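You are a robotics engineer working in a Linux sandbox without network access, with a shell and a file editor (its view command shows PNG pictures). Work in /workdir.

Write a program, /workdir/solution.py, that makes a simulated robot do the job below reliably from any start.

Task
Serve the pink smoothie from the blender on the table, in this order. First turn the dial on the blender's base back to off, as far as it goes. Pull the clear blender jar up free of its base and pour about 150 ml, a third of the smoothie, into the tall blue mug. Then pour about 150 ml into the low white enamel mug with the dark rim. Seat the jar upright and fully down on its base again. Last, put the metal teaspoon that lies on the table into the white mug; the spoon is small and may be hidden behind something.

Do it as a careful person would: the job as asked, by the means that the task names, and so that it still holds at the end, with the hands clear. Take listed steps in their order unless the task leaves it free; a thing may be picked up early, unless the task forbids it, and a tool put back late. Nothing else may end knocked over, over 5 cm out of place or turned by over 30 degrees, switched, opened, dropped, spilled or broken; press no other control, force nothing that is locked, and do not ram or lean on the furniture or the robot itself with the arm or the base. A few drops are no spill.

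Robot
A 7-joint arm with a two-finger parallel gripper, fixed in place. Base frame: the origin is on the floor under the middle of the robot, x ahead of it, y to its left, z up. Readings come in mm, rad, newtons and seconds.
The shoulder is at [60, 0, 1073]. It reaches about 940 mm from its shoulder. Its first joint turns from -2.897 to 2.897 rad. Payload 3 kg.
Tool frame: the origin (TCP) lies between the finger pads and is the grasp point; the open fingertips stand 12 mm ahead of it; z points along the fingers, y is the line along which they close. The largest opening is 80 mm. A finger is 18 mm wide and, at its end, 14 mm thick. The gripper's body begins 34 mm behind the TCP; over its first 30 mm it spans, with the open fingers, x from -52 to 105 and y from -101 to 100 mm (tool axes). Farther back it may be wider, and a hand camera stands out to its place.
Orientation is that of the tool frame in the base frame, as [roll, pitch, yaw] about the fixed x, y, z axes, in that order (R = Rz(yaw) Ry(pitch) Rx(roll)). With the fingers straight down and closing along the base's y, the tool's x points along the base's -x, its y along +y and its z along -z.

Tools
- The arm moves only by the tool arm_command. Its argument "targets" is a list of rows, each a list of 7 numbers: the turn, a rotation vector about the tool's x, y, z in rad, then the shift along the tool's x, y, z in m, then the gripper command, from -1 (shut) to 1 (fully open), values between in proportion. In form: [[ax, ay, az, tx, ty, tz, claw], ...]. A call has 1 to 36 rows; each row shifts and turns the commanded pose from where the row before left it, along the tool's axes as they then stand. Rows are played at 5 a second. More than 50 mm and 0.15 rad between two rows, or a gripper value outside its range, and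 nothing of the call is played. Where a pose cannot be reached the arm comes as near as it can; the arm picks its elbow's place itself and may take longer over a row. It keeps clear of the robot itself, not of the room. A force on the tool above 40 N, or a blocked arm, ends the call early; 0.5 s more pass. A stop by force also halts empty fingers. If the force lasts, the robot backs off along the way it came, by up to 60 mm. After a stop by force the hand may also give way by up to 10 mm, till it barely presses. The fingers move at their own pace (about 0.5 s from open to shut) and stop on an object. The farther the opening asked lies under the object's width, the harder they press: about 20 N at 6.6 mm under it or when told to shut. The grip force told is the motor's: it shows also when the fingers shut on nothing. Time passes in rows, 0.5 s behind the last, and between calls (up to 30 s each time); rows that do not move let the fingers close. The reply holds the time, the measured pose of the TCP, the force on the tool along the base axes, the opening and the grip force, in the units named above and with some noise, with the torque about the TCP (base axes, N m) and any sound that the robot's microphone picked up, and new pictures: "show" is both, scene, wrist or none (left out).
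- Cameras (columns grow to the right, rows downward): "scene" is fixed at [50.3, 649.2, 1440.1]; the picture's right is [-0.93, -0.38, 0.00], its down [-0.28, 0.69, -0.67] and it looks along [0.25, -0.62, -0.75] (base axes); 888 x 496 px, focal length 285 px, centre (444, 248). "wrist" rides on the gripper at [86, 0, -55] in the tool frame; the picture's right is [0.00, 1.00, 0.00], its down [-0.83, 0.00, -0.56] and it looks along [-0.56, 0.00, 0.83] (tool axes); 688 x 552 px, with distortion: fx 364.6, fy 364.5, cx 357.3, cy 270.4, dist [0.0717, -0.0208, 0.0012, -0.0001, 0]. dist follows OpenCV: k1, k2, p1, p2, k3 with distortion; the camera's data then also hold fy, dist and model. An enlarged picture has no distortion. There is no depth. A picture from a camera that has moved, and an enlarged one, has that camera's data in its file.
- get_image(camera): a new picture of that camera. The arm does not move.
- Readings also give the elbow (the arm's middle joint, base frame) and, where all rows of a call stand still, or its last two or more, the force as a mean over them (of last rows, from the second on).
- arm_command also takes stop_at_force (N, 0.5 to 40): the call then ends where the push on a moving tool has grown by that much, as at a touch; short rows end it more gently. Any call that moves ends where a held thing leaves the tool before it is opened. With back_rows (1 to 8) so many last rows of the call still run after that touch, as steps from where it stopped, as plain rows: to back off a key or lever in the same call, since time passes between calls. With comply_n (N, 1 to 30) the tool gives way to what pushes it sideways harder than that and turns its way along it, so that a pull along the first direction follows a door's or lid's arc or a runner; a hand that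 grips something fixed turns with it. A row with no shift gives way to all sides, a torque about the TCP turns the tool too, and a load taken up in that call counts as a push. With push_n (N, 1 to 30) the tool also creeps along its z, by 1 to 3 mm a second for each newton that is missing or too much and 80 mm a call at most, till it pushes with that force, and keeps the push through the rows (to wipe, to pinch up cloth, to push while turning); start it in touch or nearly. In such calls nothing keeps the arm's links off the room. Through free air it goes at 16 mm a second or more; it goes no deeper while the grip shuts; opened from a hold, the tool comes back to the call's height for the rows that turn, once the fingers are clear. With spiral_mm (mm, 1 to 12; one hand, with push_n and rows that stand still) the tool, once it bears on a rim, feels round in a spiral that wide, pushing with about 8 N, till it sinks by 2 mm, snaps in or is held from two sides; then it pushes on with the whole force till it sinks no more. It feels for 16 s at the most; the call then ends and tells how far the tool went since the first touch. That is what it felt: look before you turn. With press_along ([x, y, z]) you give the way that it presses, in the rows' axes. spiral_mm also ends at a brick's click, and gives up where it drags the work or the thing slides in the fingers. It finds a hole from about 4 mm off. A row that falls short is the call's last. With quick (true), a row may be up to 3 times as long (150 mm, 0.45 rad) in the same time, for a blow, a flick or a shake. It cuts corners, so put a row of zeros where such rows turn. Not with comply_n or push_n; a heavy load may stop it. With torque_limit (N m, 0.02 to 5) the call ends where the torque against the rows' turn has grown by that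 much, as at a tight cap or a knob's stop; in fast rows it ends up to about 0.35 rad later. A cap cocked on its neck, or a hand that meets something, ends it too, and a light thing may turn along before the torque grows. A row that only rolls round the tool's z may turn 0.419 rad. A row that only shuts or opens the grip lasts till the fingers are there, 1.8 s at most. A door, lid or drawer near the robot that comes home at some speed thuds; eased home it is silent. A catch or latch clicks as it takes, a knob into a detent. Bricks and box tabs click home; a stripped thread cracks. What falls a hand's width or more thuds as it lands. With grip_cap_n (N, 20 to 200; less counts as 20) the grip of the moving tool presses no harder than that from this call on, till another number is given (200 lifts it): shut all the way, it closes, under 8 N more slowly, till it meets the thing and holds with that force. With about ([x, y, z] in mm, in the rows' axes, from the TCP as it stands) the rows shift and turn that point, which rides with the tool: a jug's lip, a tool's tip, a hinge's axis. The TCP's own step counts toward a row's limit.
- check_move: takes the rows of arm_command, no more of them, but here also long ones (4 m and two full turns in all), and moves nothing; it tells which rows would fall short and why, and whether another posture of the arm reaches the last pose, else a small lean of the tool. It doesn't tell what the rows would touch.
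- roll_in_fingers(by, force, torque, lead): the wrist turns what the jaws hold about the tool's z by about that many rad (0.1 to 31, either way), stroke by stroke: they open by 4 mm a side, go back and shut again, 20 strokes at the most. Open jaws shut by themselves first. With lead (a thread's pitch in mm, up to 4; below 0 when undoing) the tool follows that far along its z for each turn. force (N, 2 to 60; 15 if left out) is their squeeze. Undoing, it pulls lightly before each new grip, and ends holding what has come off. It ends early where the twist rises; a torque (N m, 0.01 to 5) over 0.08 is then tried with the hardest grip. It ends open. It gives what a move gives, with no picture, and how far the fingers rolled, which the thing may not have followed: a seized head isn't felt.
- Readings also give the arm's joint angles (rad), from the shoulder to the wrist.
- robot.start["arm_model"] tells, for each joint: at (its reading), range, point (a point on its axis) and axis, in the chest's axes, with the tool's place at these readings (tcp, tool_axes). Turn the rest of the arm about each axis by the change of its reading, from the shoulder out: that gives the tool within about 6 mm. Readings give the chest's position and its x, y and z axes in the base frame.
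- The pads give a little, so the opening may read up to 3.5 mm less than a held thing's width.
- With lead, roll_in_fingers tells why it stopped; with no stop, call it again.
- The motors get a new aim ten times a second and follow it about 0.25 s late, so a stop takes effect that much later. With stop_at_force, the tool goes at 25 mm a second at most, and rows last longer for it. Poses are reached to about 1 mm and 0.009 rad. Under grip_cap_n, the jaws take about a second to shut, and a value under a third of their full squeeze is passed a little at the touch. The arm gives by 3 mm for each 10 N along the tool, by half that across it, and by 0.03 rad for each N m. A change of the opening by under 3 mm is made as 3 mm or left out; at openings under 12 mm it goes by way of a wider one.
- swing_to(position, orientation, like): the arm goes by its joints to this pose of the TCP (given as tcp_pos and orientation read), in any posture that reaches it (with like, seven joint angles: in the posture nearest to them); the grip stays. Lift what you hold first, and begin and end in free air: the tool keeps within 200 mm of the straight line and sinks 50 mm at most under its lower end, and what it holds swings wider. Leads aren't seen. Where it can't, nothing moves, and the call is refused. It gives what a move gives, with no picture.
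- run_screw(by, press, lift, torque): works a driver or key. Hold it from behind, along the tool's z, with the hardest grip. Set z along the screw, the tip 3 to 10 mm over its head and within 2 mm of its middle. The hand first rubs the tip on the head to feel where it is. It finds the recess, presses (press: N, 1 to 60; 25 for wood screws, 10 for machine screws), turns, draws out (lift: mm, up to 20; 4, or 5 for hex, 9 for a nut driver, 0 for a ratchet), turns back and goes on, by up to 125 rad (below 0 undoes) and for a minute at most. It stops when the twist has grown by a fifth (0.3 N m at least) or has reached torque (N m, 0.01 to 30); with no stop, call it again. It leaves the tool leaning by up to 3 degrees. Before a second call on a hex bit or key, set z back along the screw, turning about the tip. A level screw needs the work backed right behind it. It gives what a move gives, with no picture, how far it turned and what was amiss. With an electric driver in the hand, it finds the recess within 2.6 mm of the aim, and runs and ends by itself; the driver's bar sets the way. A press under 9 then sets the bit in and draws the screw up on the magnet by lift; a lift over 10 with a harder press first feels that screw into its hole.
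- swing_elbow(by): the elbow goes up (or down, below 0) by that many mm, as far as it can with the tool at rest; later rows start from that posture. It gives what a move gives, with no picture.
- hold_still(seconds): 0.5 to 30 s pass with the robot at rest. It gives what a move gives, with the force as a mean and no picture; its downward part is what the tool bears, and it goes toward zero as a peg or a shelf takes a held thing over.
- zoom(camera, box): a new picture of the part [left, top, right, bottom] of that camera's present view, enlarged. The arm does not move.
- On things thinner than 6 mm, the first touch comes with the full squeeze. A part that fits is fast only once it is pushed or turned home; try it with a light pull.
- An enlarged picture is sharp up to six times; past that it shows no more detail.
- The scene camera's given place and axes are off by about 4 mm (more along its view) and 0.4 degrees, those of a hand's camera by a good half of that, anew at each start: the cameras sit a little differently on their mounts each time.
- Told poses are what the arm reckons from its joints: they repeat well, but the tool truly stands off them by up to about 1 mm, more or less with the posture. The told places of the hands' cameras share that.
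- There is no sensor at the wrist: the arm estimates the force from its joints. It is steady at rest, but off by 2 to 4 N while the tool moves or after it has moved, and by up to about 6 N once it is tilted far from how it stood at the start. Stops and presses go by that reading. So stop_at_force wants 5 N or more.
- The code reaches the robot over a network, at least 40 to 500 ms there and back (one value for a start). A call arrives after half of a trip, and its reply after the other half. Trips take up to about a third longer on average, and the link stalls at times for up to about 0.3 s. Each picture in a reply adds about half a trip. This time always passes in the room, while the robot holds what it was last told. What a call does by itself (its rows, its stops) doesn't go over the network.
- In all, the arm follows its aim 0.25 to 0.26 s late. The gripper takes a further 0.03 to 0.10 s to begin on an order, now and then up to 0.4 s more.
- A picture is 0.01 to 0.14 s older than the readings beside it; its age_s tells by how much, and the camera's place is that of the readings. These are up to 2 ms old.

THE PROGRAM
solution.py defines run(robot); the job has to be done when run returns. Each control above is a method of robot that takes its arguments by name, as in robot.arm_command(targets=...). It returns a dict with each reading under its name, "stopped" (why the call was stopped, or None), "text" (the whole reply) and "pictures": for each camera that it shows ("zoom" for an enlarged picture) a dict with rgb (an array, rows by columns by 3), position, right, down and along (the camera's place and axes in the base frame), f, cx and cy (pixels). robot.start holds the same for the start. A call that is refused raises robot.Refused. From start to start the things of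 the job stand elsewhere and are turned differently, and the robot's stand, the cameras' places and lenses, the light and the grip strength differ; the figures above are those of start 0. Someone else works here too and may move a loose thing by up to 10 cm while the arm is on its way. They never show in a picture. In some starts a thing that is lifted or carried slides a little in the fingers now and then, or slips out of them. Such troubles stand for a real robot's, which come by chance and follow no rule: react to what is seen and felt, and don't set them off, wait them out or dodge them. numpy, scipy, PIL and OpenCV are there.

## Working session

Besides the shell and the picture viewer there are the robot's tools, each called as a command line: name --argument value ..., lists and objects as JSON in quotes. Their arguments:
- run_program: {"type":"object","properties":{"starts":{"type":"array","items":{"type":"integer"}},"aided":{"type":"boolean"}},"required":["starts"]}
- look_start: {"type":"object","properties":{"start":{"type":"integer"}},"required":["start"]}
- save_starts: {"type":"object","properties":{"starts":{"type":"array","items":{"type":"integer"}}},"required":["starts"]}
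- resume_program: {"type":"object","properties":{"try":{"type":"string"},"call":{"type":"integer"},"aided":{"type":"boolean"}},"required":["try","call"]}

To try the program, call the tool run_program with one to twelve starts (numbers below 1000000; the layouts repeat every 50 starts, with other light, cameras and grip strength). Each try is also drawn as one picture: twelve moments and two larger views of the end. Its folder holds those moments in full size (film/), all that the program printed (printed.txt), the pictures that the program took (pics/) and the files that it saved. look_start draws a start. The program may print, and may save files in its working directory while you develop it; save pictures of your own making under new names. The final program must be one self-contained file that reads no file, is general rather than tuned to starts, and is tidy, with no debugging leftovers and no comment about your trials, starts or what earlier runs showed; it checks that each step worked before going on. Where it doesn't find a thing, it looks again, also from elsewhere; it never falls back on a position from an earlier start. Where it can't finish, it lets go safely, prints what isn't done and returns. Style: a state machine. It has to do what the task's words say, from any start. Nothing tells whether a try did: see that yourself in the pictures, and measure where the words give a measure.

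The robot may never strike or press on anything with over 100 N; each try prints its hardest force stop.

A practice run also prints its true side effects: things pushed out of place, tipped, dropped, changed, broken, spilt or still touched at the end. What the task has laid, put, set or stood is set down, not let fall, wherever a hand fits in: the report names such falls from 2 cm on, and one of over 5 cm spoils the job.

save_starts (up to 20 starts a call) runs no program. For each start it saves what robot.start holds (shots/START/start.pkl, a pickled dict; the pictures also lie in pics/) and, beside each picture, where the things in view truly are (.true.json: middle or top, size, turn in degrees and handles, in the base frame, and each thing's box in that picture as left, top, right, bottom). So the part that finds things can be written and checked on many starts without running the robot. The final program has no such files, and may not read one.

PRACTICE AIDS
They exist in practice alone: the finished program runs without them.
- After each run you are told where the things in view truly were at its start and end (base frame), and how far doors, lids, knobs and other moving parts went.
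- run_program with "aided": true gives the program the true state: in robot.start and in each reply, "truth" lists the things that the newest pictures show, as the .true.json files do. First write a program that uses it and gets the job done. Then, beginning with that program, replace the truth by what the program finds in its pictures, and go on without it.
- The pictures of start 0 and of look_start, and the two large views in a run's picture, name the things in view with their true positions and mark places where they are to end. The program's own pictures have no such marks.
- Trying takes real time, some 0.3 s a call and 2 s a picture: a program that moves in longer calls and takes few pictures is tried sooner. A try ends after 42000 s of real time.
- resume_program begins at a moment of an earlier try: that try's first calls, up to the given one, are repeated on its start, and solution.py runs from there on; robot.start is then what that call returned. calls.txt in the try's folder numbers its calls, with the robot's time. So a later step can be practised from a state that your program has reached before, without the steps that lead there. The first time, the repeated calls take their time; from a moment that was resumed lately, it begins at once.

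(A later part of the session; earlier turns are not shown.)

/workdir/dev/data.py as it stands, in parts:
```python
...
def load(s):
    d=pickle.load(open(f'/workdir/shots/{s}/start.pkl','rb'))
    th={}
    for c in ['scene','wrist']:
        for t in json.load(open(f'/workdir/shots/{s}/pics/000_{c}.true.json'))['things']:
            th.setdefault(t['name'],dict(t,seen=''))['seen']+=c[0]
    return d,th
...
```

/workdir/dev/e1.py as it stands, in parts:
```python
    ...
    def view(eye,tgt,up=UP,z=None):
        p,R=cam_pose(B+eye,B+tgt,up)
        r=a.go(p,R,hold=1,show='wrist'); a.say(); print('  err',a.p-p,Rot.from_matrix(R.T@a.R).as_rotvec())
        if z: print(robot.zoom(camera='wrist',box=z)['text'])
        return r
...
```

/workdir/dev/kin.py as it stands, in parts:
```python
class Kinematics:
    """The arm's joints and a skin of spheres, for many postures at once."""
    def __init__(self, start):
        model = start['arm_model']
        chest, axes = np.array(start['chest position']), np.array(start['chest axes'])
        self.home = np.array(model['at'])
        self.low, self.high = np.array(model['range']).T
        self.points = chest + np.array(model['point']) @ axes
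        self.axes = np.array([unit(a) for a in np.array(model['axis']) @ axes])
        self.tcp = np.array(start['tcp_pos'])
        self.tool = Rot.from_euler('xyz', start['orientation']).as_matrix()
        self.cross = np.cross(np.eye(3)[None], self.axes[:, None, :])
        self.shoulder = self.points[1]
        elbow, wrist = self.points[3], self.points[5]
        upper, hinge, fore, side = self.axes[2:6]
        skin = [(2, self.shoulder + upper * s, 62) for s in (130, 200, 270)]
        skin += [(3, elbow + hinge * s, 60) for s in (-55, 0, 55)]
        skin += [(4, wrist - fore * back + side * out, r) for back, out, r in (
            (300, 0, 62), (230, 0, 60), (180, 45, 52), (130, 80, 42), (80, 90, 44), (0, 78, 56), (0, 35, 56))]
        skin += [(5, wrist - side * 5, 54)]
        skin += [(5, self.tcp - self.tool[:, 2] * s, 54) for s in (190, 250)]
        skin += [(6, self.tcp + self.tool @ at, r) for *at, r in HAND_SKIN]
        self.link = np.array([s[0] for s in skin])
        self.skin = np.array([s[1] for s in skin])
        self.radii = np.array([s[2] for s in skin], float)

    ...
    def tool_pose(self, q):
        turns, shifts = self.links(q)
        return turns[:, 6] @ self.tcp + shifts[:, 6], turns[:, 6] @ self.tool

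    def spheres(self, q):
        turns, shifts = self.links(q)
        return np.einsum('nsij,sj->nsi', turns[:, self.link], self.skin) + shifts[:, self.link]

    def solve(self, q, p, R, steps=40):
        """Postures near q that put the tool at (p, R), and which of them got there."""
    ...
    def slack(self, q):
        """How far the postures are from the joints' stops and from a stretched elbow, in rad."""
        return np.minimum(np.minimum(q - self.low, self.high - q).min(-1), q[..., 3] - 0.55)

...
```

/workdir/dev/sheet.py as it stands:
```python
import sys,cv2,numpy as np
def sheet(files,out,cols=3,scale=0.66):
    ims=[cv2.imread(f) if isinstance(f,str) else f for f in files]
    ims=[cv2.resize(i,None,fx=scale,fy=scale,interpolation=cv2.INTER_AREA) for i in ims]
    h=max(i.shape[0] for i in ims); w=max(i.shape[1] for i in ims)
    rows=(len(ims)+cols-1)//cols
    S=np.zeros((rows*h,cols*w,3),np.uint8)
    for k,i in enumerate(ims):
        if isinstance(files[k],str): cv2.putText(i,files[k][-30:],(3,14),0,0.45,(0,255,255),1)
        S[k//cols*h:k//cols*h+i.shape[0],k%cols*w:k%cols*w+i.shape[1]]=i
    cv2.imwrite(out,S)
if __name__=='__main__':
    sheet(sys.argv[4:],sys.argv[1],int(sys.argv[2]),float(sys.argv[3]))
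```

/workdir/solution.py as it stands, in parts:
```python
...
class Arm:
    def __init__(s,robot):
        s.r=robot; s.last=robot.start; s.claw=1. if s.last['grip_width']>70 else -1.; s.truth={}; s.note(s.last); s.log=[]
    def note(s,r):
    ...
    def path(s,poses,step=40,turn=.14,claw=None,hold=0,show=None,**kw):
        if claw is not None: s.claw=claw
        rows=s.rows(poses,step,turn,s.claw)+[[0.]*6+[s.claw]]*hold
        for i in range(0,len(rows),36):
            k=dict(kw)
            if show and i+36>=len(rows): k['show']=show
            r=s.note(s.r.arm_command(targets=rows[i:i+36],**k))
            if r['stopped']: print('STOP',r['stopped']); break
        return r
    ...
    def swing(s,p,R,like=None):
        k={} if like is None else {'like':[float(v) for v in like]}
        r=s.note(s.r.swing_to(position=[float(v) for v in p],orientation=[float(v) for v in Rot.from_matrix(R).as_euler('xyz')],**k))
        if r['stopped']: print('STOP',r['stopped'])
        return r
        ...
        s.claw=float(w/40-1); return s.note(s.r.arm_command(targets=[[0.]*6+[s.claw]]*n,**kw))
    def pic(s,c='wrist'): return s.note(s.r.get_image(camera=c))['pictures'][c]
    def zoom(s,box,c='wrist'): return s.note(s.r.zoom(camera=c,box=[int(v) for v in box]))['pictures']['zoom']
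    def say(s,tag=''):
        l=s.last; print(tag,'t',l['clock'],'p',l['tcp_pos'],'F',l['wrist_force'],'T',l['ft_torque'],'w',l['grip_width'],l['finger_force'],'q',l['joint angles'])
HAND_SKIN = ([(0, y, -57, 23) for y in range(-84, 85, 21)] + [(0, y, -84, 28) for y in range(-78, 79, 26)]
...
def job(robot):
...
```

```bash
mkdir -p /workdir/src; cd /workdir/src; cat > p00_base.py <<'E'
"""Serve the smoothie: dial off, pour into both mugs, seat the jar, put the spoon into the white mug.

Lengths are in mm and angles in degrees (joints in rad). Places are in the robot's base frame.
A pose is a pair (position, rotation matrix).
"""
import warnings
from dataclasses import dataclass
from itertools import product

import cv2
import numpy as np
from scipy.optimize import brentq, minimize
from scipy.spatial.transform import Rotation as Rot

X, Y, UP = np.eye(3)
TABLE = 760.0


class Trouble(Exception):
    """A step did not work out."""


# ---------------------------------------------------------------- geometry

def unit(v):
    v = np.asarray(v, float)
    return v / np.linalg.norm(v, axis=-1, keepdims=True)


def heading(angle):
    angle = np.radians(angle)
    return np.stack([np.cos(angle), np.sin(angle), 0 * angle], -1)


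def bearing(v):
    return np.degrees(np.arctan2(v[..., 1], v[..., 0]))


def wrap(angle):
    return (angle + 180) % 360 - 180


def apart(a, b):
    """The distance between two places, seen from above."""
    return np.linalg.norm(np.asarray(a)[..., :2] - np.asarray(b)[..., :2], axis=-1)


def turn(axis, angle):
    return Rot.from_rotvec(np.multiply.outer(np.radians(angle), unit(axis))).as_matrix()


def frame(z, x):
    z = unit(z)
    x = unit(x - z * (x @ z))
    return np.column_stack([x, np.cross(z, x), z])


def circle(count):
    return heading(np.arange(count) * 360 / count)


def between(a, b, step=30.0, swing=6.0):
    """Evenly spaced poses that lead from pose a to pose b."""
    spin = Rot.from_matrix(a[1].T @ b[1]).as_rotvec()
    count = int(max(np.linalg.norm(b[0] - a[0]) / step, np.degrees(np.linalg.norm(spin)) / swing)) + 1
    return [(a[0] + (b[0] - a[0]) * s, a[1] @ Rot.from_rotvec(spin * s).as_matrix())
            for s in np.arange(1, count + 1) / count]


def refine(score, start, steps, rounds=300):
    """The nearest peak of a score, and its height."""
    start = np.asarray(start, float)
    simplex = start + np.vstack([np.zeros(len(start)), np.diag(steps)])
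    best = minimize(lambda v: -score(v), start, method='Nelder-Mead',
                    options={'initial_simplex': simplex, 'xatol': 0.03, 'fatol': 1e-4, 'maxfev': rounds})
    return best.x, -best.fun


E
cat > p10_picture.py <<'E'
# ---------------------------------------------------------------- pictures

CAMERA_AT = np.array([86.0, 0.0, -55.0])
FINGER_SLOPE = 0.2  # the fingers may hide whatever lies farther below the hand camera's axis


class Picture:
    """A picture with its camera, read at places in the room."""

    def __init__(self, data, on_hand=True):
        self.rgb = np.asarray(data['rgb'], np.float32)
        self.eye = np.array(data['position'], float)
        self.axes = np.column_stack([data['right'], data['down'], data['along']])
        self.focal = np.array([data['f'], data.get('fy') or data['f']], float)
        self.centre = np.array([data['cx'], data['cy']], float)
        self.lens = data.get('dist')
        self.size = np.array(self.rgb.shape[1::-1])
        self.on_hand = on_hand

    def pixels(self, points):
        ray = (points - self.eye) @ self.axes
        slope = ray[..., :2] / np.maximum(ray[..., 2:], 1e-3)
        if self.lens is not None:
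            k1, k2, p1, p2 = self.lens[:4]
            x, y = slope[..., 0], slope[..., 1]
            r2 = np.minimum(x * x + y * y, 2.2)
            gain = 1 + k1 * r2 + k2 * r2 * r2
            slope = np.stack([x * gain + 2 * p1 * x * y + p2 * (r2 + 2 * x * x),
                              y * gain + p1 * (r2 + 2 * y * y) + 2 * p2 * x * y], -1)
        return self.centre + self.focal * slope

    def shows(self, points, past_fingers=True):
        pixels = self.pixels(points)
        inside = ((pixels > 2) & (pixels < self.size - 2)).all(-1)
        if self.on_hand and past_fingers:
            inside &= pixels[..., 1] < self.centre[1] + self.focal[1] * FINGER_SLOPE
        return inside

    def scale(self, point):
        """Pixels per mm at a place."""
        return self.focal[0] / max((point - self.eye) @ self.axes[:, 2], 1.0)

    def blurred(self, sigma):
        return cv2.GaussianBlur(self.rgb, (0, 0), max(sigma, 0.5))

    def sample(self, points, image=None):
        return read(self.rgb if image is None else image, self.pixels(points))


def read(image, pixels):
    """An image's values at any array of pixel places."""
    flat = np.clip(pixels.reshape(-1, 2) - 0.5, -1e4, 1e4).astype(np.float32)
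    padded = np.pad(flat, ((0, -len(flat) % 1024), (0, 0))).reshape(-1, 1024, 2)
    values = cv2.remap(image, padded, None, cv2.INTER_LINEAR, borderMode=cv2.BORDER_REPLICATE)
    return values.reshape(-1, *image.shape[2:])[:len(flat)].reshape(*pixels.shape[:-1], *image.shape[2:])


def grid(centre, reach, step):
    """A level square of places round a centre; its rows run along y and its columns along x."""
    span = np.arange(-int(reach / step), int(reach / step) + 1) * step
    x, y = np.meshgrid(span, span)
    return centre + np.stack([x, y, 0 * x], -1)


E
cat > p20_kin.py <<'E'
# ---------------------------------------------------------------- the arm and the room it moves in

HAND_SKIN = np.array(
    [(0, y, -57, 23) for y in range(-84, 85, 21)] + [(0, y, -84, 28) for y in range(-78, 79, 26)]
    + [(0, 0, -140, 52), (0, -70, -122, 32), (0, 70, -122, 32), (-40, 0, -65, 25), (95, 0, -67, 22),
       (60, 0, -85, 12)], float)


E
sed -e 's/self.tool @ at, r) for \*at, r in HAND_SKIN/self.tool @ ball[:3], ball[3]) for ball in HAND_SKIN/' ../dev/kin.py >> p20_kin.py
cat > p30_arm.py <<'E'


class Room:
    """What the arm keeps clear of: known things as upright cylinders, unknown ones as a bank round the job."""

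    MAST = np.array([(-165, 165, 45, 0, 1500), (-125, 157, 85, 1480, 1650), (60, 0, 85, 0, 1120)], float)
    WAYS = circle(48)[:, :2]

    def __init__(self):
        self.things = {}
        self.ground = {'robot': (0, 0, 330)}

    def put(self, name, *cylinders):
        """Each cylinder is (place, radius, height over the table of its foot, and of its top)."""
        self.things[name] = [(*at[:2], radius, TABLE + foot, TABLE + top) for at, radius, foot, top in cylinders]

    def clear_ground(self, name, at, radius):
        self.ground[name] = (*at[:2], radius)

    def beyond(self, points):
        """How far places lie outside the ground that the things of the job and the robot span."""
        discs = np.array(list(self.ground.values()), float)
        edge = (discs[:, :2] @ self.WAYS.T + discs[:, 2:]).max(0)
        return (points[..., :2] @ self.WAYS.T - edge).max(-1)

    def to_things(self, points, ignore=()):
        cylinders = [c for name, parts in self.things.items() if name not in ignore for c in parts]
        return to_cylinders(points, np.array(cylinders)) if cylinders else np.full(points.shape[:-1], np.inf)

    def gaps(self, points, ignore=()):
        height, out = points[..., 2] - TABLE, self.beyond(points)
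        bank = np.maximum(np.maximum(-out, (height - 110 - out) / 1.4), height - (300 if self.things else 365))
        return np.minimum(np.minimum(height - 28, bank), self.to_things(points, ignore))

    def in_sight(self, eye, target, ignore=()):
        line = target + np.linspace(0.02, 1, 60)[:, None] * (eye - target)
        return self.to_things(line, ignore).min() > 0


def to_cylinders(points, cylinders):
    side = apart(points[..., None, :], cylinders) - cylinders[:, 2]
    over = np.maximum(points[..., None, 2] - cylinders[:, 4], cylinders[:, 3] - points[..., None, 2])
    return (np.hypot(np.maximum(side, 0), np.maximum(over, 0)) + np.minimum(np.maximum(side, over), 0)).min(-1)


class Arm:
    """Moves, grips and looks."""

    def __init__(self, robot, room):
        self.robot, self.room = robot, room
        self.state = robot.start
        self.kin = Kinematics(robot.start)
        self.rng = np.random.default_rng(1)
        self.opening = float(np.clip(self.width, 0, 80))

    @property
    def pose(self):
        return np.array(self.state['tcp_pos'], float), Rot.from_euler('xyz', self.state['orientation']).as_matrix()

    @property
    def joints(self):
        return np.array(self.state['joint angles'], float)

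    @property
    def width(self):
        return self.state['grip_width']

    def call(self, tool, **arguments):
        reply = getattr(self.robot, tool)(**arguments)
        if 'tcp_pos' in reply:
            self.state = reply
        return reply

    def play(self, rows, **options):
        """Plays rows of (turn, shift in mm); tells why they were stopped, if they were."""
        rows = [[*map(float, spin), *map(float, shift / 1000), self.opening / 40 - 1] for spin, shift in rows]
        for first in range(0, len(rows), 36):
            stopped = self.call('arm_command', targets=rows[first:first + 36], **options)['stopped']
            if stopped:
                return stopped
        return None

    def follow(self, poses, speed=150.0, spin=35.0, rest=0, **options):
        """Takes the tool through poses at no more than speed (mm/s) and spin (degrees/s)."""
        at, rows = self.pose, []
        for goal in poses:
            for pose in between(at, goal, speed / 5, spin / 5):
                rows.append((Rot.from_matrix(at[1].T @ pose[1]).as_rotvec(), (pose[0] - at[0]) @ at[1]))
                at = pose
        return self.play(rows + [np.zeros((2, 3))] * rest, **options)

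    def shift(self, by, **options):
        at, facing = self.pose
        return self.follow([(at + by, facing)], **options)

    def grip(self, opening, rows=2, **options):
        self.opening = float(opening)
        self.play([np.zeros((2, 3))] * rows, **options)
        return self.width

    def clearance(self, postures, ignore=()):
        balls = self.kin.spheres(postures)
        own = to_cylinders(balls[:, 6:], Room.MAST) - self.kin.radii[6:]
        mast = to_cylinders(balls[:, :6], Room.MAST[:2]) - self.kin.radii[:6]
        return np.minimum((self.room.gaps(balls, ignore) - self.kin.radii).min(1),
                          np.minimum(own.min(1), mast.min(1)) - 10)

    def postures(self, poses, tries=8):
        """Postures that reach the poses, and the number of the pose that each one reaches."""
        which = np.repeat(np.arange(len(poses)), tries)
        seeds = self.kin.seeds(len(which), self.rng)
        seeds[::tries] = self.joints
        found, reached = self.kin.solve(seeds, *(np.array(part)[which] for part in zip(*poses)))
        good = reached & (self.kin.slack(found) > 0.12)
        return found[good], which[good]

    def way_is_free(self, a, b, need):
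        line = np.linspace(a, b, int(np.abs(a - b).max() / 0.05) + 2)
        return self.clearance(line).min() >= need and self.kin.tool_pose(line)[1][:, 2, 2].max() < 0.45

    def ways(self, goal):
        """Free ways through the joints' space to a posture, the shorter ones first."""
        here = self.joints
        need = min(35, self.clearance(np.array([here, goal])).min() - 3)
        if self.way_is_free(here, goal, need):
            yield [goal]
        scatter = self.rng.normal(size=(600, 7)) * np.linspace(0.1, 1.0, 600)[:, None]
        vias = np.clip((here + goal) / 2 + scatter, self.kin.low + 0.2, self.kin.high - 0.2)
        for via in vias[(self.clearance(vias) > 50) & (self.kin.slack(vias) > 0.1)][:120]:
            if self.way_is_free(here, via, need) and self.way_is_free(via, goal, need):
                yield [via, goal]

    def swing(self, posture):
        at, facing = self.kin.tool_pose(posture[None])
        with warnings.catch_warnings():
            warnings.simplefilter('ignore')
            angles = Rot.from_matrix(facing[0]).as_euler('xyz')
        try:
            reply = self.call('swing_to', position=at[0].tolist(), orientation=angles.tolist(), like=posture.tolist())
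        except self.robot.Refused:
            return False
        if reply['stopped']:
            raise Trouble('the arm met something on its way')
        return True

    def travel(self, goal):
        """Goes to a posture by the joints; tells whether there was a way."""
        for attempt in range(4):
            way = next(self.ways(goal), None)
            if way is None:
                return False
            stops = []
            for a, b in zip([self.joints] + way, way):
                stops += list(np.linspace(a, b, int(np.abs(a - b).max() * (attempt + 1) / 1.5) + 2)[1:])
            if all(self.swing(stop) for stop in stops):
                return True
        return False

    def go_to_any(self, poses, costs=0.0, need=25):
        """Goes to the handiest of some poses, and tells which."""
        found, which = self.postures(poses)
        gap = self.clearance(found) if len(found) else np.zeros(0)
        cost = (np.broadcast_to(costs, len(poses))[which] + np.linalg.norm(found - self.joints, axis=1)
                - np.minimum(gap, 80) / 40 - 3 * np.minimum(self.kin.slack(found), 0.5))
        for k in [k for k in np.argsort(cost) if gap[k] > need][:6]:
            if self.travel(found[k]):
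                return which[k]
        return None

    def aim(self, target, eyes, costs=0.0):
        """Points the hand camera at a target from one of some places; tells whether it could."""
        rolls = circle(8)
        poses = []
        for eye, top in product(eyes, rolls):
            facing = frame(target - eye, top + UP * 0.01) @ turn(Y, 21)
            poses.append((eye - facing @ CAMERA_AT, facing))
        costs = np.repeat(np.broadcast_to(costs, len(eyes)), len(rolls))
        return bool(poses) and self.go_to_any(poses, costs) is not None

    def picture(self, camera='wrist'):
        return Picture(self.call('get_image', camera=camera)['pictures'][camera], camera == 'wrist')

    def close_up(self, whole, target, reach):
        """An enlarged picture of what lies within reach of a target in the present view."""
        half = np.minimum(max(reach * whole.scale(target), 46) * whole.size / whole.size[1], whole.size / 2)
        middle = np.clip(whole.pixels(target), half, whole.size - half)
        box = [int(v) for v in (*(middle - half), *(middle + half))]
        reply = self.call('zoom', camera='wrist' if whole.on_hand else 'scene', box=box)
        return Picture(reply['pictures']['zoom'], whole.on_hand)


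E
cd ../dev; cat > s1.py <<'E'
import os,sys,pickle,time
def run(robot):
    sys.stdout=open('log.txt','w',buffering=1)
    room=Room(); a=Arm(robot,room); T={}; rec=[]
    call=a.call; last={}
    def spy(tool,**k):
        t=time.time()
        try: r=call(tool,**k)
        except robot.Refused as e: print('REFUSED',tool,e); raise
        for x in r.get('truth') or []: T[x['name']]=x
        if r.get('pictures'): last['p']=list(r['pictures'].values())[0]
        if tool=='swing_to': print('  swing',r['clock'],'qerr',np.abs(a.joints-k['like']).max().round(3),r['stopped'])
        return r
    a.call=spy
    for x in robot.start['truth']: T[x['name']]=x
    def keep(tag):
        rec.append((tag,last['p'],dict(T))); pickle.dump(rec,open('rec.pkl','wb'))
    def shot(tag,target=None,reach=0):
        w=a.picture(); keep(tag)
        if target is not None: a.close_up(w,target,reach); keep(tag+'z')
    j=T['blender jar']; B=np.r_[j['centre'][:2],760]+heading(j['yaw'])*14.2; yaw=j['yaw']
    room.put('blender',(B,98,0,105),(B,63,0,156)); room.put('jar',(B,75,135,358),(B+heading(yaw+150)*90,25,180,340)); room.clear_ground('blender',B,95)
    home=bearing(-B)
    for d in (0,-65,65):
        c=B+heading(home+d)*220; t=time.process_time()
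        ok=a.aim(c,[c+UP*570+heading(home)*s for s in (1,60,120)],[0,.5,1]); print('over',d,ok,time.process_time()-t)
        shot('over%d'%d,B+UP*120,150)
    m=lambda t,r:np.r_[t['centre'][:2],760]-heading(t['yaw'])*(t['size'][0]/2-r)
    b=m(T['tall mug'],39); w=m(T['enamel mug'],43); s=np.r_[T['coffee spoon']['centre'][:2],760.]
    for n,p,r,h in (('blue',b,75,125),('white',w,75,80),('spoon',s,70,15)): room.put(n,(p,r,0,h)); room.clear_ground(n,p,90)
    room.put('blue',(b,42,0,125))
    n=heading(yaw-90); dial=B+n*103+UP*62; room.clear_ground('dial',B+n*150,110)
    eyes=[(dial+(heading(yaw-90+d)*np.cos(np.radians(e))+UP*np.sin(np.radians(e)))*340,abs(d)/20+abs(e-45)/15) for d in range(-70,71,10) for e in (40,50,60,70)]
    eyes=sorted([e for e in eyes if room.in_sight(e[0],dial-UP*10)],key=lambda e:e[1])[:10]
    print('dial',a.aim(dial,*zip(*eyes)) if eyes else None); shot('dial',dial,60); a.close_up(a.picture(),B+UP*120,130); keep('dialB')
    room.put('blue',(b,75,0,125))
    for nme,p,hh,reach in (('blue',b+UP*125,280,95),('spoon',s,330,95),('white',w+UP*80,280,95)):
        eyes=[p+UP*hh+heading(home)]+[p+UP*hh+v*90 for v in circle(6)]
        print(nme,a.aim(p,eyes,[0]+[2]*6)); shot(nme,p,reach)
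    h=heading(yaw+150); G=B+h*103.7+UP*260
    print('side',a.go_to_any([(G+h*100+UP*60,frame(-h,UP))],need=15)); shot('side',B+UP*230,130)
    a.picture('scene'); keep('scene')
E
cat > mk.sh <<'E'
#!/bin/bash
# mk.sh [extra files] -> solution.py
cd /workdir; cat src/p*.py "$@" > solution.py; python3 -m pyflakes solution.py 2>/dev/null; python3 -c "import ast;ast.parse(open('solution.py').read())"
E
chmod +x mk.sh; ./mk.sh dev/s1.py; wc ../solution.py
```

```text
  457  2301 20712 ../solution.py
```

run_program --starts '[1,2,3,4,5,7,11,12,13,19,22,29]' --aided true

```text
start 1: the program ran to its end; ended at 23 s after 31 calls; force stops 0; side effects: none; picture: runs/017_start1/film.png
truly, at the start (base frame, mm): blender dial middle [502.0, 363.0, 821.0], turned to 60.0 degrees (shut 0.0, open 60.0); blender jar middle [476.0, 448.0, 1006.0], turned 8.0 degrees; tall mug middle [457.0, 264.0, 823.0], turned -63.0 degrees; enamel mug middle [309.0, 576.0, 800.0], turned 155.0 degrees; coffee spoon middle [300.0, 346.0, 767.0], turned -7.0 degrees; casserole lid middle [535.0, -35.0, 919.0], turned 0.0 degrees; glass casserole middle [535.0, -35.0, 828.0], turned 0.0 degrees; small pot lid middle [785.0, 125.0, 893.0], turned 0.0 degrees; ribbed baking dish middle [540.0, -55.0, 799.0], turned 2.0 degrees; red cap middle [872.0, 250.0, 935.0], turned 0.0 degrees
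truly, at the end (base frame, mm): blender dial middle [502.0, 363.0, 821.0], turned to 60.0 degrees (shut 0.0, open 60.0); blender jar middle [476.0, 448.0, 1006.0], turned 8.0 degrees; tall mug middle [457.0, 264.0, 823.0], turned -63.0 degrees; enamel mug middle [309.0, 576.0, 800.0], turned 155.0 degrees; coffee spoon middle [300.0, 346.0, 767.0], turned -7.0 degrees; cordless blender middle [490.0, 450.0, 838.0], turned 8.0 degrees; blender lid middle [485.0, 660.0, 777.0], turned 0.0 degrees; white cap middle [685.0, 665.0, 1029.0], turned 20.0 degrees
truly, parts that move: blender dial turns from 0 (shut) to 60 (open) degrees: 60 at the start, 60 to 60 on the way, 60 at the end

start 2: the program ran to its end; ended at 26 s after 31 calls; force stops 0; side effects: none; picture: runs/017_start2/film.png
truly, at the start (base frame, mm): blender dial middle [502.0, 363.0, 821.0], turned to 60.0 degrees (shut 0.0, open 60.0); blender jar middle [476.0, 448.0, 1006.0], turned 8.0 degrees; tall mug middle [327.0, 256.0, 823.0], turned 66.0 degrees; enamel mug middle [336.0, 726.0, 800.0], turned 105.0 degrees; coffee spoon middle [324.0, 448.0, 767.0], turned 48.0 degrees; casserole lid middle [535.0, -35.0, 919.0], turned 0.0 degrees; cordless blender middle [490.0, 450.0, 838.0], turned 8.0 degrees; glass casserole middle [535.0, -35.0, 828.0], turned 0.0 degrees; clear wrap middle [336.0, 50.0, 763.0], its own corners [[254.0, -50.0, 760.0], [387.0, -68.0, 761.0], [419.0, 149.0, 760.0], [284.0, 168.0, 762.0]], 97% lying open; lid middle [765.0, 465.0, 988.0], turned 50.0 degrees; clear bag middle [665.0, 375.0, 808.0]
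truly, at the end (base frame, mm): blender dial middle [502.0, 363.0, 821.0], turned to 60.0 degrees (shut 0.0, open 60.0); blender jar middle [476.0, 448.0, 1006.0], turned 8.0 degrees; tall mug middle [327.0, 256.0, 823.0], turned 66.0 degrees; enamel mug middle [336.0, 726.0, 800.0], turned 105.0 degrees; coffee spoon middle [324.0, 448.0, 767.0], turned 48.0 degrees; cordless blender middle [490.0, 450.0, 838.0], turned 8.0 degrees; blender lid middle [485.0, 660.0, 777.0], turned 0.0 degrees; white cap middle [685.0, 665.0, 1029.0], turned 20.0 degrees
truly, parts that move: blender dial turns from 0 (shut) to 60 (open) degrees: 60 at the start, 60 to 60 on the way, 60 at the end

start 3: the program ran to its end; ended at 20 s after 28 calls; force stops 0; side effects: none; picture: runs/017_start3/film.png
truly, at the start (base frame, mm): blender dial middle [502.0, 363.0, 821.0], turned to 60.0 degrees (shut 0.0, open 60.0); blender jar middle [476.0, 448.0, 1006.0], turned 8.0 degrees; tall mug middle [513.0, 234.0, 823.0], turned 73.0 degrees; enamel mug middle [269.0, 417.0, 800.0], turned -4.0 degrees; blender seat top [490.0, 450.0, 895.0], turned 8.0 degrees; coffee spoon middle [288.0, 240.0, 767.0], turned 35.0 degrees; casserole lid middle [535.0, -35.0, 919.0], turned 0.0 degrees; glass casserole middle [535.0, -35.0, 828.0], turned 0.0 degrees
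truly, at the end (base frame, mm): blender dial middle [502.0, 363.0, 821.0], turned to 60.0 degrees (shut 0.0, open 60.0); blender jar middle [476.0, 448.0, 1006.0], turned 8.0 degrees; tall mug middle [513.0, 234.0, 823.0], turned 73.0 degrees; enamel mug middle [269.0, 417.0, 800.0], turned -4.0 degrees; blender seat top [490.0, 450.0, 895.0], turned 8.0 degrees; coffee spoon middle [288.0, 240.0, 767.0], turned 35.0 degrees; cordless blender middle [490.0, 450.0, 838.0], turned 8.0 degrees; blender lid middle [485.0, 660.0, 777.0], turned 0.0 degrees
truly, parts that move: blender dial turns from 0 (shut) to 60 (open) degrees: 60 at the start, 60 to 60 on the way, 60 at the end

start 4: the program ran to its end; ended at 22 s after 28 calls; force stops 0; side effects: none; picture: runs/017_start4/film.png
truly, at the start (base frame, mm): blender dial middle [502.0, 363.0, 821.0], turned to 60.0 degrees (shut 0.0, open 60.0); blender jar middle [476.0, 448.0, 1006.0], turned 8.0 degrees; tall mug middle [512.0, 265.0, 823.0], turned 177.0 degrees; enamel mug middle [281.0, 807.0, 800.0], turned 93.0 degrees; coffee spoon middle [275.0, 281.0, 767.0], turned 6.0 degrees; casserole lid middle [535.0, -35.0, 919.0], turned 0.0 degrees
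truly, at the end (base frame, mm): blender jar middle [476.0, 448.0, 1006.0], turned 8.0 degrees; tall mug middle [512.0, 265.0, 823.0], turned 177.0 degrees; enamel mug middle [281.0, 807.0, 800.0], turned 93.0 degrees; coffee spoon middle [275.0, 281.0, 767.0], turned 6.0 degrees; blender lid middle [485.0, 660.0, 777.0], turned 0.0 degrees; gallon jug middle [680.0, 677.0, 891.0], turned 20.0 degrees; cordless blender middle [490.0, 450.0, 838.0], turned 8.0 degrees
truly, parts that move: blender dial turns from 0 (shut) to 60 (open) degrees: 60 at the start, 60 to 60 on the way, 60 at the end

start 5: the program ran to its end; ended at 24 s after 29 calls; force stops 0; side effects: none; picture: runs/017_start5/film.png
truly, at the start (base frame, mm): blender dial middle [502.0, 463.0, 821.0], turned to 60.0 degrees (shut 0.0, open 60.0); blender jar middle [476.0, 548.0, 1006.0], turned 8.0 degrees; tall mug middle [284.0, 317.0, 823.0], turned 4.0 degrees; enamel mug middle [264.0, 678.0, 800.0], turned -72.0 degrees; blender seat top [490.0, 550.0, 895.0], turned 8.0 degrees; coffee spoon middle [264.0, 528.0, 767.0], turned -48.0 degrees
truly, at the end (base frame, mm): blender dial middle [502.0, 463.0, 821.0], turned to 60.0 degrees (shut 0.0, open 60.0); blender jar middle [476.0, 548.0, 1006.0], turned 8.0 degrees; tall mug middle [284.0, 317.0, 823.0], turned 4.0 degrees; enamel mug middle [264.0, 678.0, 800.0], turned -72.0 degrees; blender seat top [490.0, 550.0, 895.0], turned 8.0 degrees; coffee spoon middle [264.0, 528.0, 767.0], turned -48.0 degrees; cordless blender middle [490.0, 550.0, 838.0], turned 8.0 degrees; blender lid middle [485.0, 760.0, 777.0], turned 0.0 degrees; white cap middle [685.0, 765.0, 1029.0], turned 20.0 degrees
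truly, parts that move: blender dial turns from 0 (shut) to 60 (open) degrees: 60 at the start, 60 to 60 on the way, 60 at the end

start 7: the program ran to its end; ended at 35 s after 28 calls; force stops 0; side effects: none; picture: runs/017_start7/film.png
truly, at the start (base frame, mm): blender dial middle [413.0, -452.0, 821.0], turned to 60.0 degrees (shut 0.0, open 60.0); blender jar middle [498.0, -426.0, 1006.0], turned -82.0 degrees; tall mug middle [246.0, -484.0, 823.0], turned -9.0 degrees; enamel mug middle [781.0, -258.0, 800.0], turned -41.0 degrees; coffee spoon middle [438.0, -213.0, 767.0], turned -173.0 degrees
truly, at the end (base frame, mm): blender dial middle [413.0, -452.0, 821.0], turned to 60.0 degrees (shut 0.0, open 60.0); blender jar middle [498.0, -426.0, 1006.0], turned -82.0 degrees; tall mug middle [246.0, -484.0, 823.0], turned -9.0 degrees; enamel mug middle [781.0, -258.0, 800.0], turned -41.0 degrees; coffee spoon middle [438.0, -213.0, 767.0], turned -173.0 degrees; cordless blender middle [500.0, -440.0, 838.0], turned -82.0 degrees; blender lid middle [710.0, -435.0, 777.0], turned -90.0 degrees; white cap middle [715.0, -635.0, 1029.0], turned -70.0 degrees
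truly, parts that move: blender dial turns from 0 (shut) to 60 (open) degrees: 60 at the start, 60 to 60 on the way, 60 at the end

start 11: the program ran to its end; ended at 18 s after 28 calls; force stops 0; side effects: none; picture: runs/017_start11/film.png
truly, at the start (base frame, mm): blender dial middle [413.0, -502.0, 821.0], turned to 60.0 degrees (shut 0.0, open 60.0); blender jar middle [498.0, -476.0, 1006.0], turned -82.0 degrees; tall mug middle [299.0, -341.0, 823.0], turned 170.0 degrees; enamel mug middle [679.0, -317.0, 800.0], turned -49.0 degrees; coffee spoon middle [421.0, -261.0, 767.0], turned -178.0 degrees; casserole lid middle [15.0, -535.0, 919.0], turned -90.0 degrees; glass casserole middle [15.0, -535.0, 828.0], turned -90.0 degrees
truly, at the end (base frame, mm): blender dial middle [413.0, -502.0, 821.0], turned to 60.0 degrees (shut 0.0, open 60.0); blender jar middle [498.0, -476.0, 1006.0], turned -82.0 degrees; tall mug middle [299.0, -341.0, 823.0], turned 170.0 degrees; enamel mug middle [679.0, -317.0, 800.0], turned -49.0 degrees; coffee spoon middle [421.0, -261.0, 767.0], turned -178.0 degrees; cordless blender middle [500.0, -490.0, 838.0], turned -82.0 degrees; blender lid middle [710.0, -485.0, 777.0], turned -90.0 degrees; white cap middle [715.0, -685.0, 1029.0], turned -70.0 degrees
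truly, parts that move: blender dial turns from 0 (shut) to 60 (open) degrees: 60 at the start, 60 to 60 on the way, 60 at the end

start 12: the program ran to its end; ended at 17 s after 26 calls; force stops 0; side effects: none; picture: runs/017_start12/film.png
truly, at the start (base frame, mm): blender dial middle [363.0, -502.0, 821.0], turned to 60.0 degrees (shut 0.0, open 60.0); blender jar middle [448.0, -476.0, 1006.0], turned -82.0 degrees; tall mug middle [268.0, -284.0, 823.0], turned -66.0 degrees; enamel mug middle [535.0, -269.0, 800.0], turned 38.0 degrees; coffee spoon middle [400.0, -290.0, 767.0], turned -90.0 degrees; casserole lid middle [-35.0, -535.0, 919.0], turned -90.0 degrees; glass casserole middle [-35.0, -535.0, 828.0], turned -90.0 degrees
truly, at the end (base frame, mm): blender dial middle [363.0, -502.0, 821.0], turned to 60.0 degrees (shut 0.0, open 60.0); blender jar middle [448.0, -476.0, 1006.0], turned -82.0 degrees; tall mug middle [268.0, -284.0, 823.0], turned -66.0 degrees; enamel mug middle [535.0, -269.0, 800.0], turned 38.0 degrees; coffee spoon middle [400.0, -290.0, 767.0], turned -90.0 degrees; cordless blender middle [450.0, -490.0, 838.0], turned -82.0 degrees; blender lid middle [660.0, -485.0, 777.0], turned -90.0 degrees
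truly, parts that move: blender dial turns from 0 (shut) to 60 (open) degrees: 60 at the start, 60 to 60 on the way, 60 at the end

start 13: the program ran to its end; ended at 36 s after 29 calls; force stops 0; side effects: none; picture: runs/017_start13/film.png
truly, at the start (base frame, mm): blender dial middle [413.0, -452.0, 821.0], turned to 60.0 degrees (shut 0.0, open 60.0); blender jar middle [498.0, -426.0, 1006.0], turned -82.0 degrees; tall mug middle [301.0, -433.0, 823.0], turned 87.0 degrees; enamel mug middle [783.0, -232.0, 800.0], turned 3.0 degrees; coffee spoon middle [468.0, -214.0, 767.0], turned 113.0 degrees
truly, at the end (base frame, mm): blender dial middle [413.0, -452.0, 821.0], turned to 60.0 degrees (shut 0.0, open 60.0); blender jar middle [498.0, -426.0, 1006.0], turned -82.0 degrees; tall mug middle [301.0, -433.0, 823.0], turned 87.0 degrees; enamel mug middle [783.0, -232.0, 800.0], turned 3.0 degrees; coffee spoon middle [468.0, -214.0, 767.0], turned 113.0 degrees; cordless blender middle [500.0, -440.0, 838.0], turned -82.0 degrees; blender lid middle [710.0, -435.0, 777.0], turned -90.0 degrees; white cap middle [715.0, -635.0, 1029.0], turned -70.0 degrees
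truly, parts that move: blender dial turns from 0 (shut) to 60 (open) degrees: 60 at the start, 60 to 60 on the way, 60 at the end

start 19: the program ran to its end; ended at 25 s after 30 calls; force stops 0; side effects: none; picture: runs/017_start19/film.png
truly, at the start (base frame, mm): blender dial middle [502.0, 363.0, 821.0], turned to 60.0 degrees (shut 0.0, open 60.0); blender jar middle [476.0, 448.0, 1006.0], turned 8.0 degrees; tall mug middle [449.0, 242.0, 823.0], turned -34.0 degrees; enamel mug middle [304.0, 609.0, 800.0], turned -139.0 degrees; coffee spoon middle [282.0, 382.0, 767.0], turned -89.0 degrees; casserole lid middle [535.0, -35.0, 919.0], turned 0.0 degrees; lid middle [765.0, 465.0, 988.0], turned 50.0 degrees
truly, at the end (base frame, mm): blender dial middle [502.0, 363.0, 821.0], turned to 60.0 degrees (shut 0.0, open 60.0); blender jar middle [476.0, 448.0, 1006.0], turned 8.0 degrees; tall mug middle [449.0, 242.0, 823.0], turned -34.0 degrees; enamel mug middle [304.0, 609.0, 800.0], turned -139.0 degrees; coffee spoon middle [282.0, 382.0, 767.0], turned -89.0 degrees; cordless blender middle [490.0, 450.0, 838.0], turned 8.0 degrees; blender lid middle [485.0, 660.0, 777.0], turned 0.0 degrees; white cap middle [685.0, 665.0, 1029.0], turned 20.0 degrees
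truly, parts that move: blender dial turns from 0 (shut) to 60 (open) degrees: 60 at the start, 60 to 60 on the way, 60 at the end

start 22: the program ran to its end; ended at 23 s after 28 calls; force stops 0; side effects: none; picture: runs/017_start22/film.png
truly, at the start (base frame, mm): blender dial middle [502.0, 363.0, 821.0], turned to 60.0 degrees (shut 0.0, open 60.0); blender jar middle [476.0, 448.0, 1006.0], turned 8.0 degrees; tall mug middle [556.0, 266.0, 823.0], turned 5.0 degrees; enamel mug middle [275.0, 524.0, 800.0], turned -64.0 degrees; coffee spoon middle [323.0, 361.0, 767.0], turned 64.0 degrees
truly, at the end (base frame, mm): blender dial middle [502.0, 363.0, 821.0], turned to 60.0 degrees (shut 0.0, open 60.0); blender jar middle [476.0, 448.0, 1006.0], turned 8.0 degrees; tall mug middle [556.0, 266.0, 823.0], turned 5.0 degrees; enamel mug middle [275.0, 524.0, 800.0], turned -64.0 degrees; coffee spoon middle [323.0, 361.0, 767.0], turned 64.0 degrees; cordless blender middle [490.0, 450.0, 838.0], turned 8.0 degrees; blender lid middle [485.0, 660.0, 777.0], turned 0.0 degrees; white cap middle [685.0, 665.0, 1029.0], turned 20.0 degrees
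truly, parts that move: blender dial turns from 0 (shut) to 60 (open) degrees: 60 at the start, 60 to 60 on the way, 60 at the end

start 29: the program ran to its end; ended at 29 s after 29 calls; force stops 0; side effects: none; picture: runs/017_start29/film.png
truly, at the start (base frame, mm): blender dial middle [502.0, 363.0, 821.0], turned to 60.0 degrees (shut 0.0, open 60.0); blender jar middle [476.0, 448.0, 1006.0], turned 8.0 degrees; tall mug middle [476.0, 226.0, 823.0], turned -72.0 degrees; enamel mug middle [286.0, 658.0, 800.0], turned 50.0 degrees; coffee spoon middle [288.0, 361.0, 767.0], turned 46.0 degrees; casserole lid middle [535.0, -35.0, 919.0], turned 0.0 degrees; glass casserole middle [535.0, -35.0, 828.0], turned 0.0 degrees; clear wrap middle [336.0, 50.0, 763.0], its own corners [[254.0, -50.0, 760.0], [387.0, -68.0, 761.0], [419.0, 149.0, 760.0], [284.0, 168.0, 762.0]], 97% lying open
truly, at the end (base frame, mm): blender dial middle [502.0, 363.0, 821.0], turned to 60.0 degrees (shut 0.0, open 60.0); blender jar middle [476.0, 448.0, 1006.0], turned 8.0 degrees; tall mug middle [476.0, 226.0, 823.0], turned -72.0 degrees; enamel mug middle [286.0, 658.0, 800.0], turned 50.0 degrees; coffee spoon middle [288.0, 361.0, 767.0], turned 46.0 degrees; cordless blender middle [490.0, 450.0, 838.0], turned 8.0 degrees; blender lid middle [485.0, 660.0, 777.0], turned 0.0 degrees; white cap middle [685.0, 665.0, 1029.0], turned 20.0 degrees
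truly, parts that move: blender dial turns from 0 (shut) to 60 (open) degrees: 60 at the start, 60 to 60 on the way, 60 at the end
```

```bash
cd /workdir; for d in runs/017_*; do s=${d##*start}; cp $d/rec.pkl keep/017_$s.pkl; echo "$s: $(grep -v swing $d/log.txt | cut -c1-100| tr '\n' ';') $(grep swing $d/log.txt | awk '{printf "%s ",$4}')"; done; cat > dev/rec.py <<'E'
import pickle,cv2,numpy as np,glob
from sheet import sheet
def recs(s,run='016'): return pickle.load(open(f'/workdir/keep/{run}_{s}.pkl','rb'))
def nums(run): return sorted(int(f.split('_')[-1][:-4]) for f in glob.glob(f'/workdir/keep/{run}_*.pkl'))
def lab(p,t):
    im=p['rgb'][:,:,::-1].copy(); cv2.putText(im,t,(5,30),0,1,(0,255,255),2); return im
def lib():
    g={}; exec(''.join(open(f).read() for f in sorted(glob.glob('/workdir/src/p*.py'))),g); return g
E
cd dev; python3 -c "
from rec import *
r=recs(3,'017'); print([t for t,_,_ in r])
sheet([lab(p,t) for t,p,_ in r if t not in('scene','dial','blue','spoon','white')],'../tmp/a.jpg',4,0.56)"
```

```text
1: over 0 True 0.058983629999999954;over -65 True 0.058522885999999996;over 65 True 0.059349586000000065;dial True;blue True;spoon True;white True;side 0; 0.062 0.005 0.006 0.009 0.023 0.014 0.013 0.059 0.008 0.183 0.03 0.004 
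11: over 0 True 0.06038632900000007;over -65 True 0.05548847300000004;over 65 True 0.054855392999999975;dial True;blue True;spoon True;white True;side 0; 0.012 0.062 0.128 0.039 0.079 0.006 0.054 0.049 0.005 
12: over 0 True 0.06558092699999996;over -65 True 0.04628492299999998;over 65 True 0.06591538600000002;dial True;blue True;spoon True;white True;side None; 0.054 0.063 0.006 0.025 0.079 0.07 0.034 
13: over 0 True 0.08070001300000007;over -65 True 0.04776192499999998;over 65 True 0.06932468000000003;dial True;blue True;spoon True;white True;side 0; 0.023 0.012 0.065 0.013 0.011 0.005 0.035 0.169 0.011 0.032 
19: over 0 True 0.06180370099999999;over -65 True 0.046233963999999905;over 65 True 0.06437750499999995;dial True;blue True;spoon True;white True;side 0; 0.007 0.041 0.046 0.016 0.035 0.014 0.03 0.037 0.091 0.049 0.014 
2: over 0 True 0.061200593000000025;over -65 True 0.056536234999999935;over 65 True 0.05603358600000008;dial True;blue True;spoon True;white True;side 0; 0.012 0.029 0.048 0.016 0.035 0.005 0.032 0.046 0.051 0.079 0.013 0.016 
22: over 0 True 0.057120697;over -65 True 0.05683449500000004;over 65 True 0.05660003700000005;dial True;blue True;spoon True;white True;side 0; 0.066 0.041 0.032 0.056 0.009 0.051 0.037 0.015 0.036 
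29: over 0 True 0.061996349000000006;over -65 True 0.058153326000000005;over 65 True 0.060150766999999994;dial True;blue True;spoon True;white True;side 0; 0.04 0.007 0.007 0.01 0.024 0.014 0.036 0.06 0.077 0.029 
3: over 0 True 0.05897439700000001;over -65 True 0.056558525000000026;over 65 True 0.061101289999999975;dial True;blue True;spoon True;white True;side None; 0.007 0.029 0.005 0.036 0.01 0.038 0.025 0.012 0.017 
4: over 0 True 0.07690637899999997;over -65 True 0.04498402199999996;over 65 True 0.06645024700000002;dial True;blue True;spoon True;white True;side None; 0.062 0.009 0.004 0.014 0.003 0.005 0.004 0.092 0.029 
5: over 0 True 0.06071150100000006;over -65 True 0.05521921299999999;over 65 True 0.05743004600000001;dial True;blue True;spoon True;white True;side 0; 0.057 0.039 0.059 0.066 0.043 0.038 0.093 0.052 0.01 0.007 
7: over 0 True 0.06171601700000001;over -65 True 0.05992274100000006;over 65 True 0.05773340800000004;dial True;blue True;spoon True;white True;side 0; 0.003 0.009 0.009 0.026 0.022 0.025 0.042 0.022 0.033 
['over0', 'over0z', 'over-65', 'over-65z', 'over65', 'over65z', 'dial', 'dialz', 'dialB', 'blue', 'bluez', 'spoon', 'spoonz', 'white', 'whitez', 'side', 'sidez', 'scene']
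```

View /workdir/tmp/a.jpg

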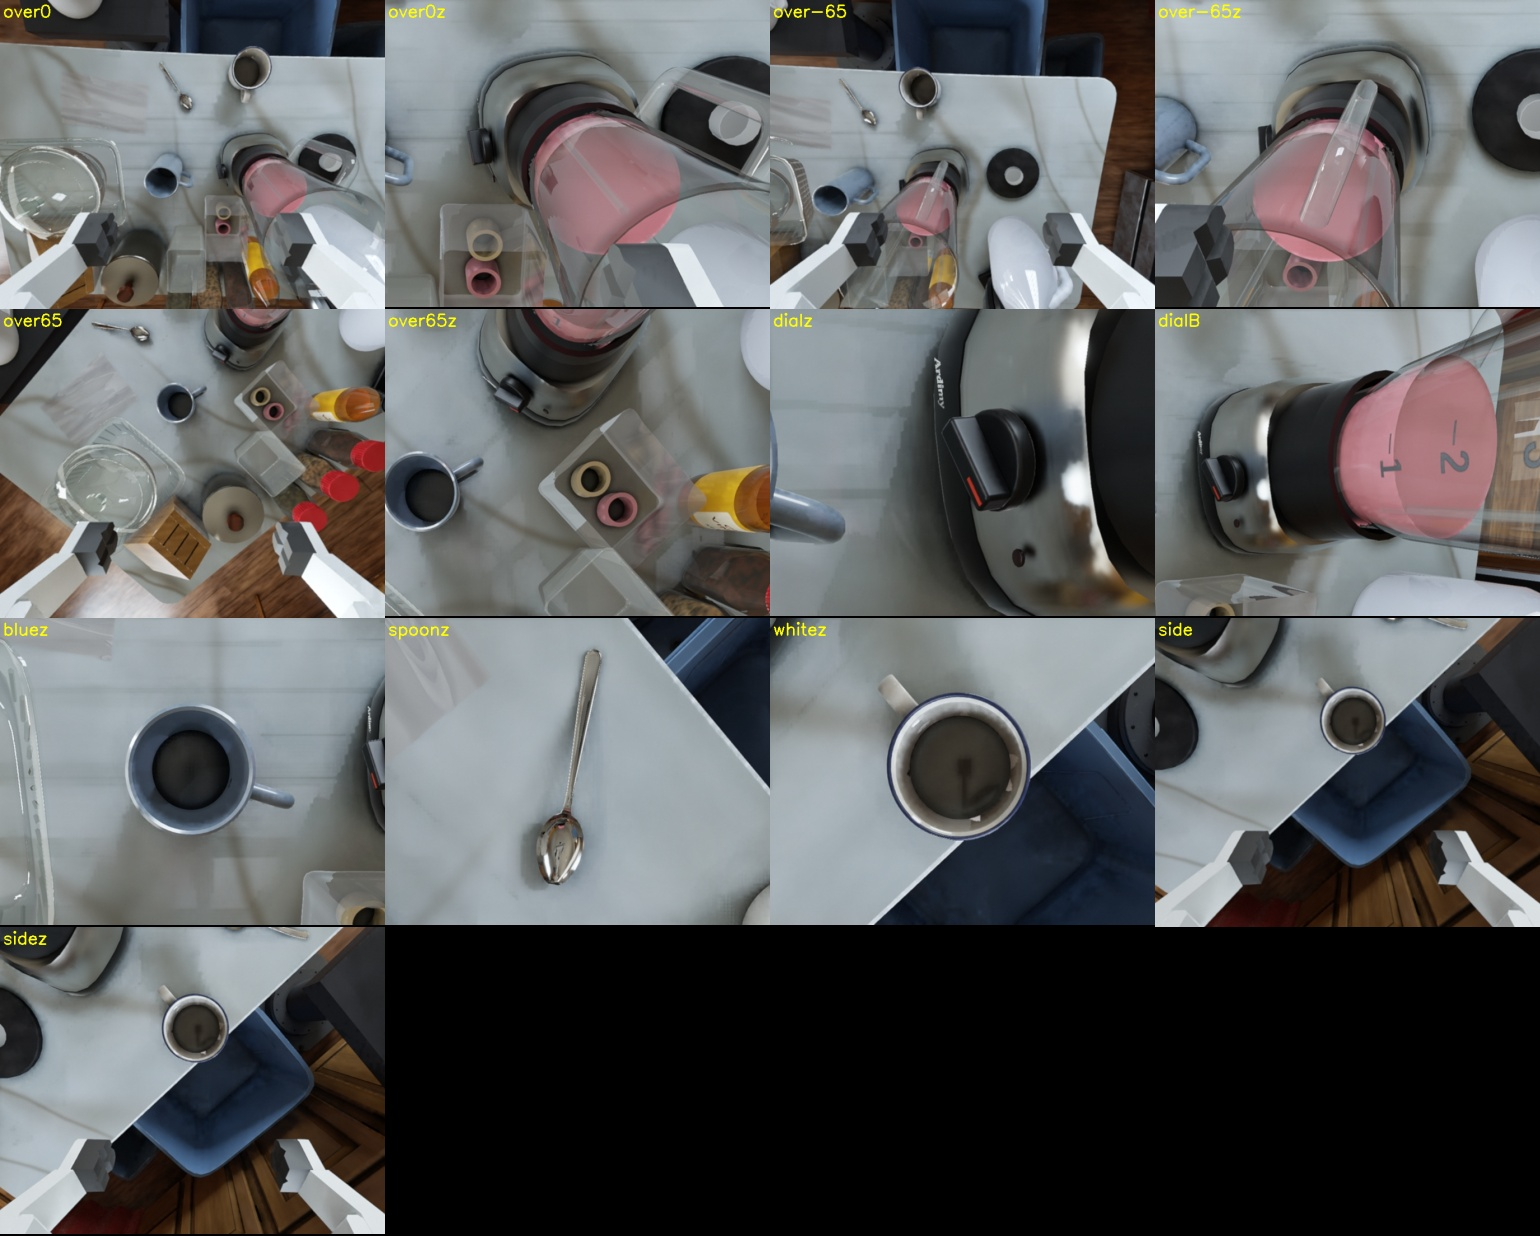

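```bash
cd /workdir/dev; python3 -c "
from rec import *
ims=[]
for tag in ('dialz','spoonz','sidez'):
  for s in nums('017'):
    D={t:p for t,p,_ in recs(s,'017')}; ims.append(lab(D[tag],str(s)))
sheet(ims,'../tmp/a.jpg',6,0.37)"
```

```text
(no output)
```

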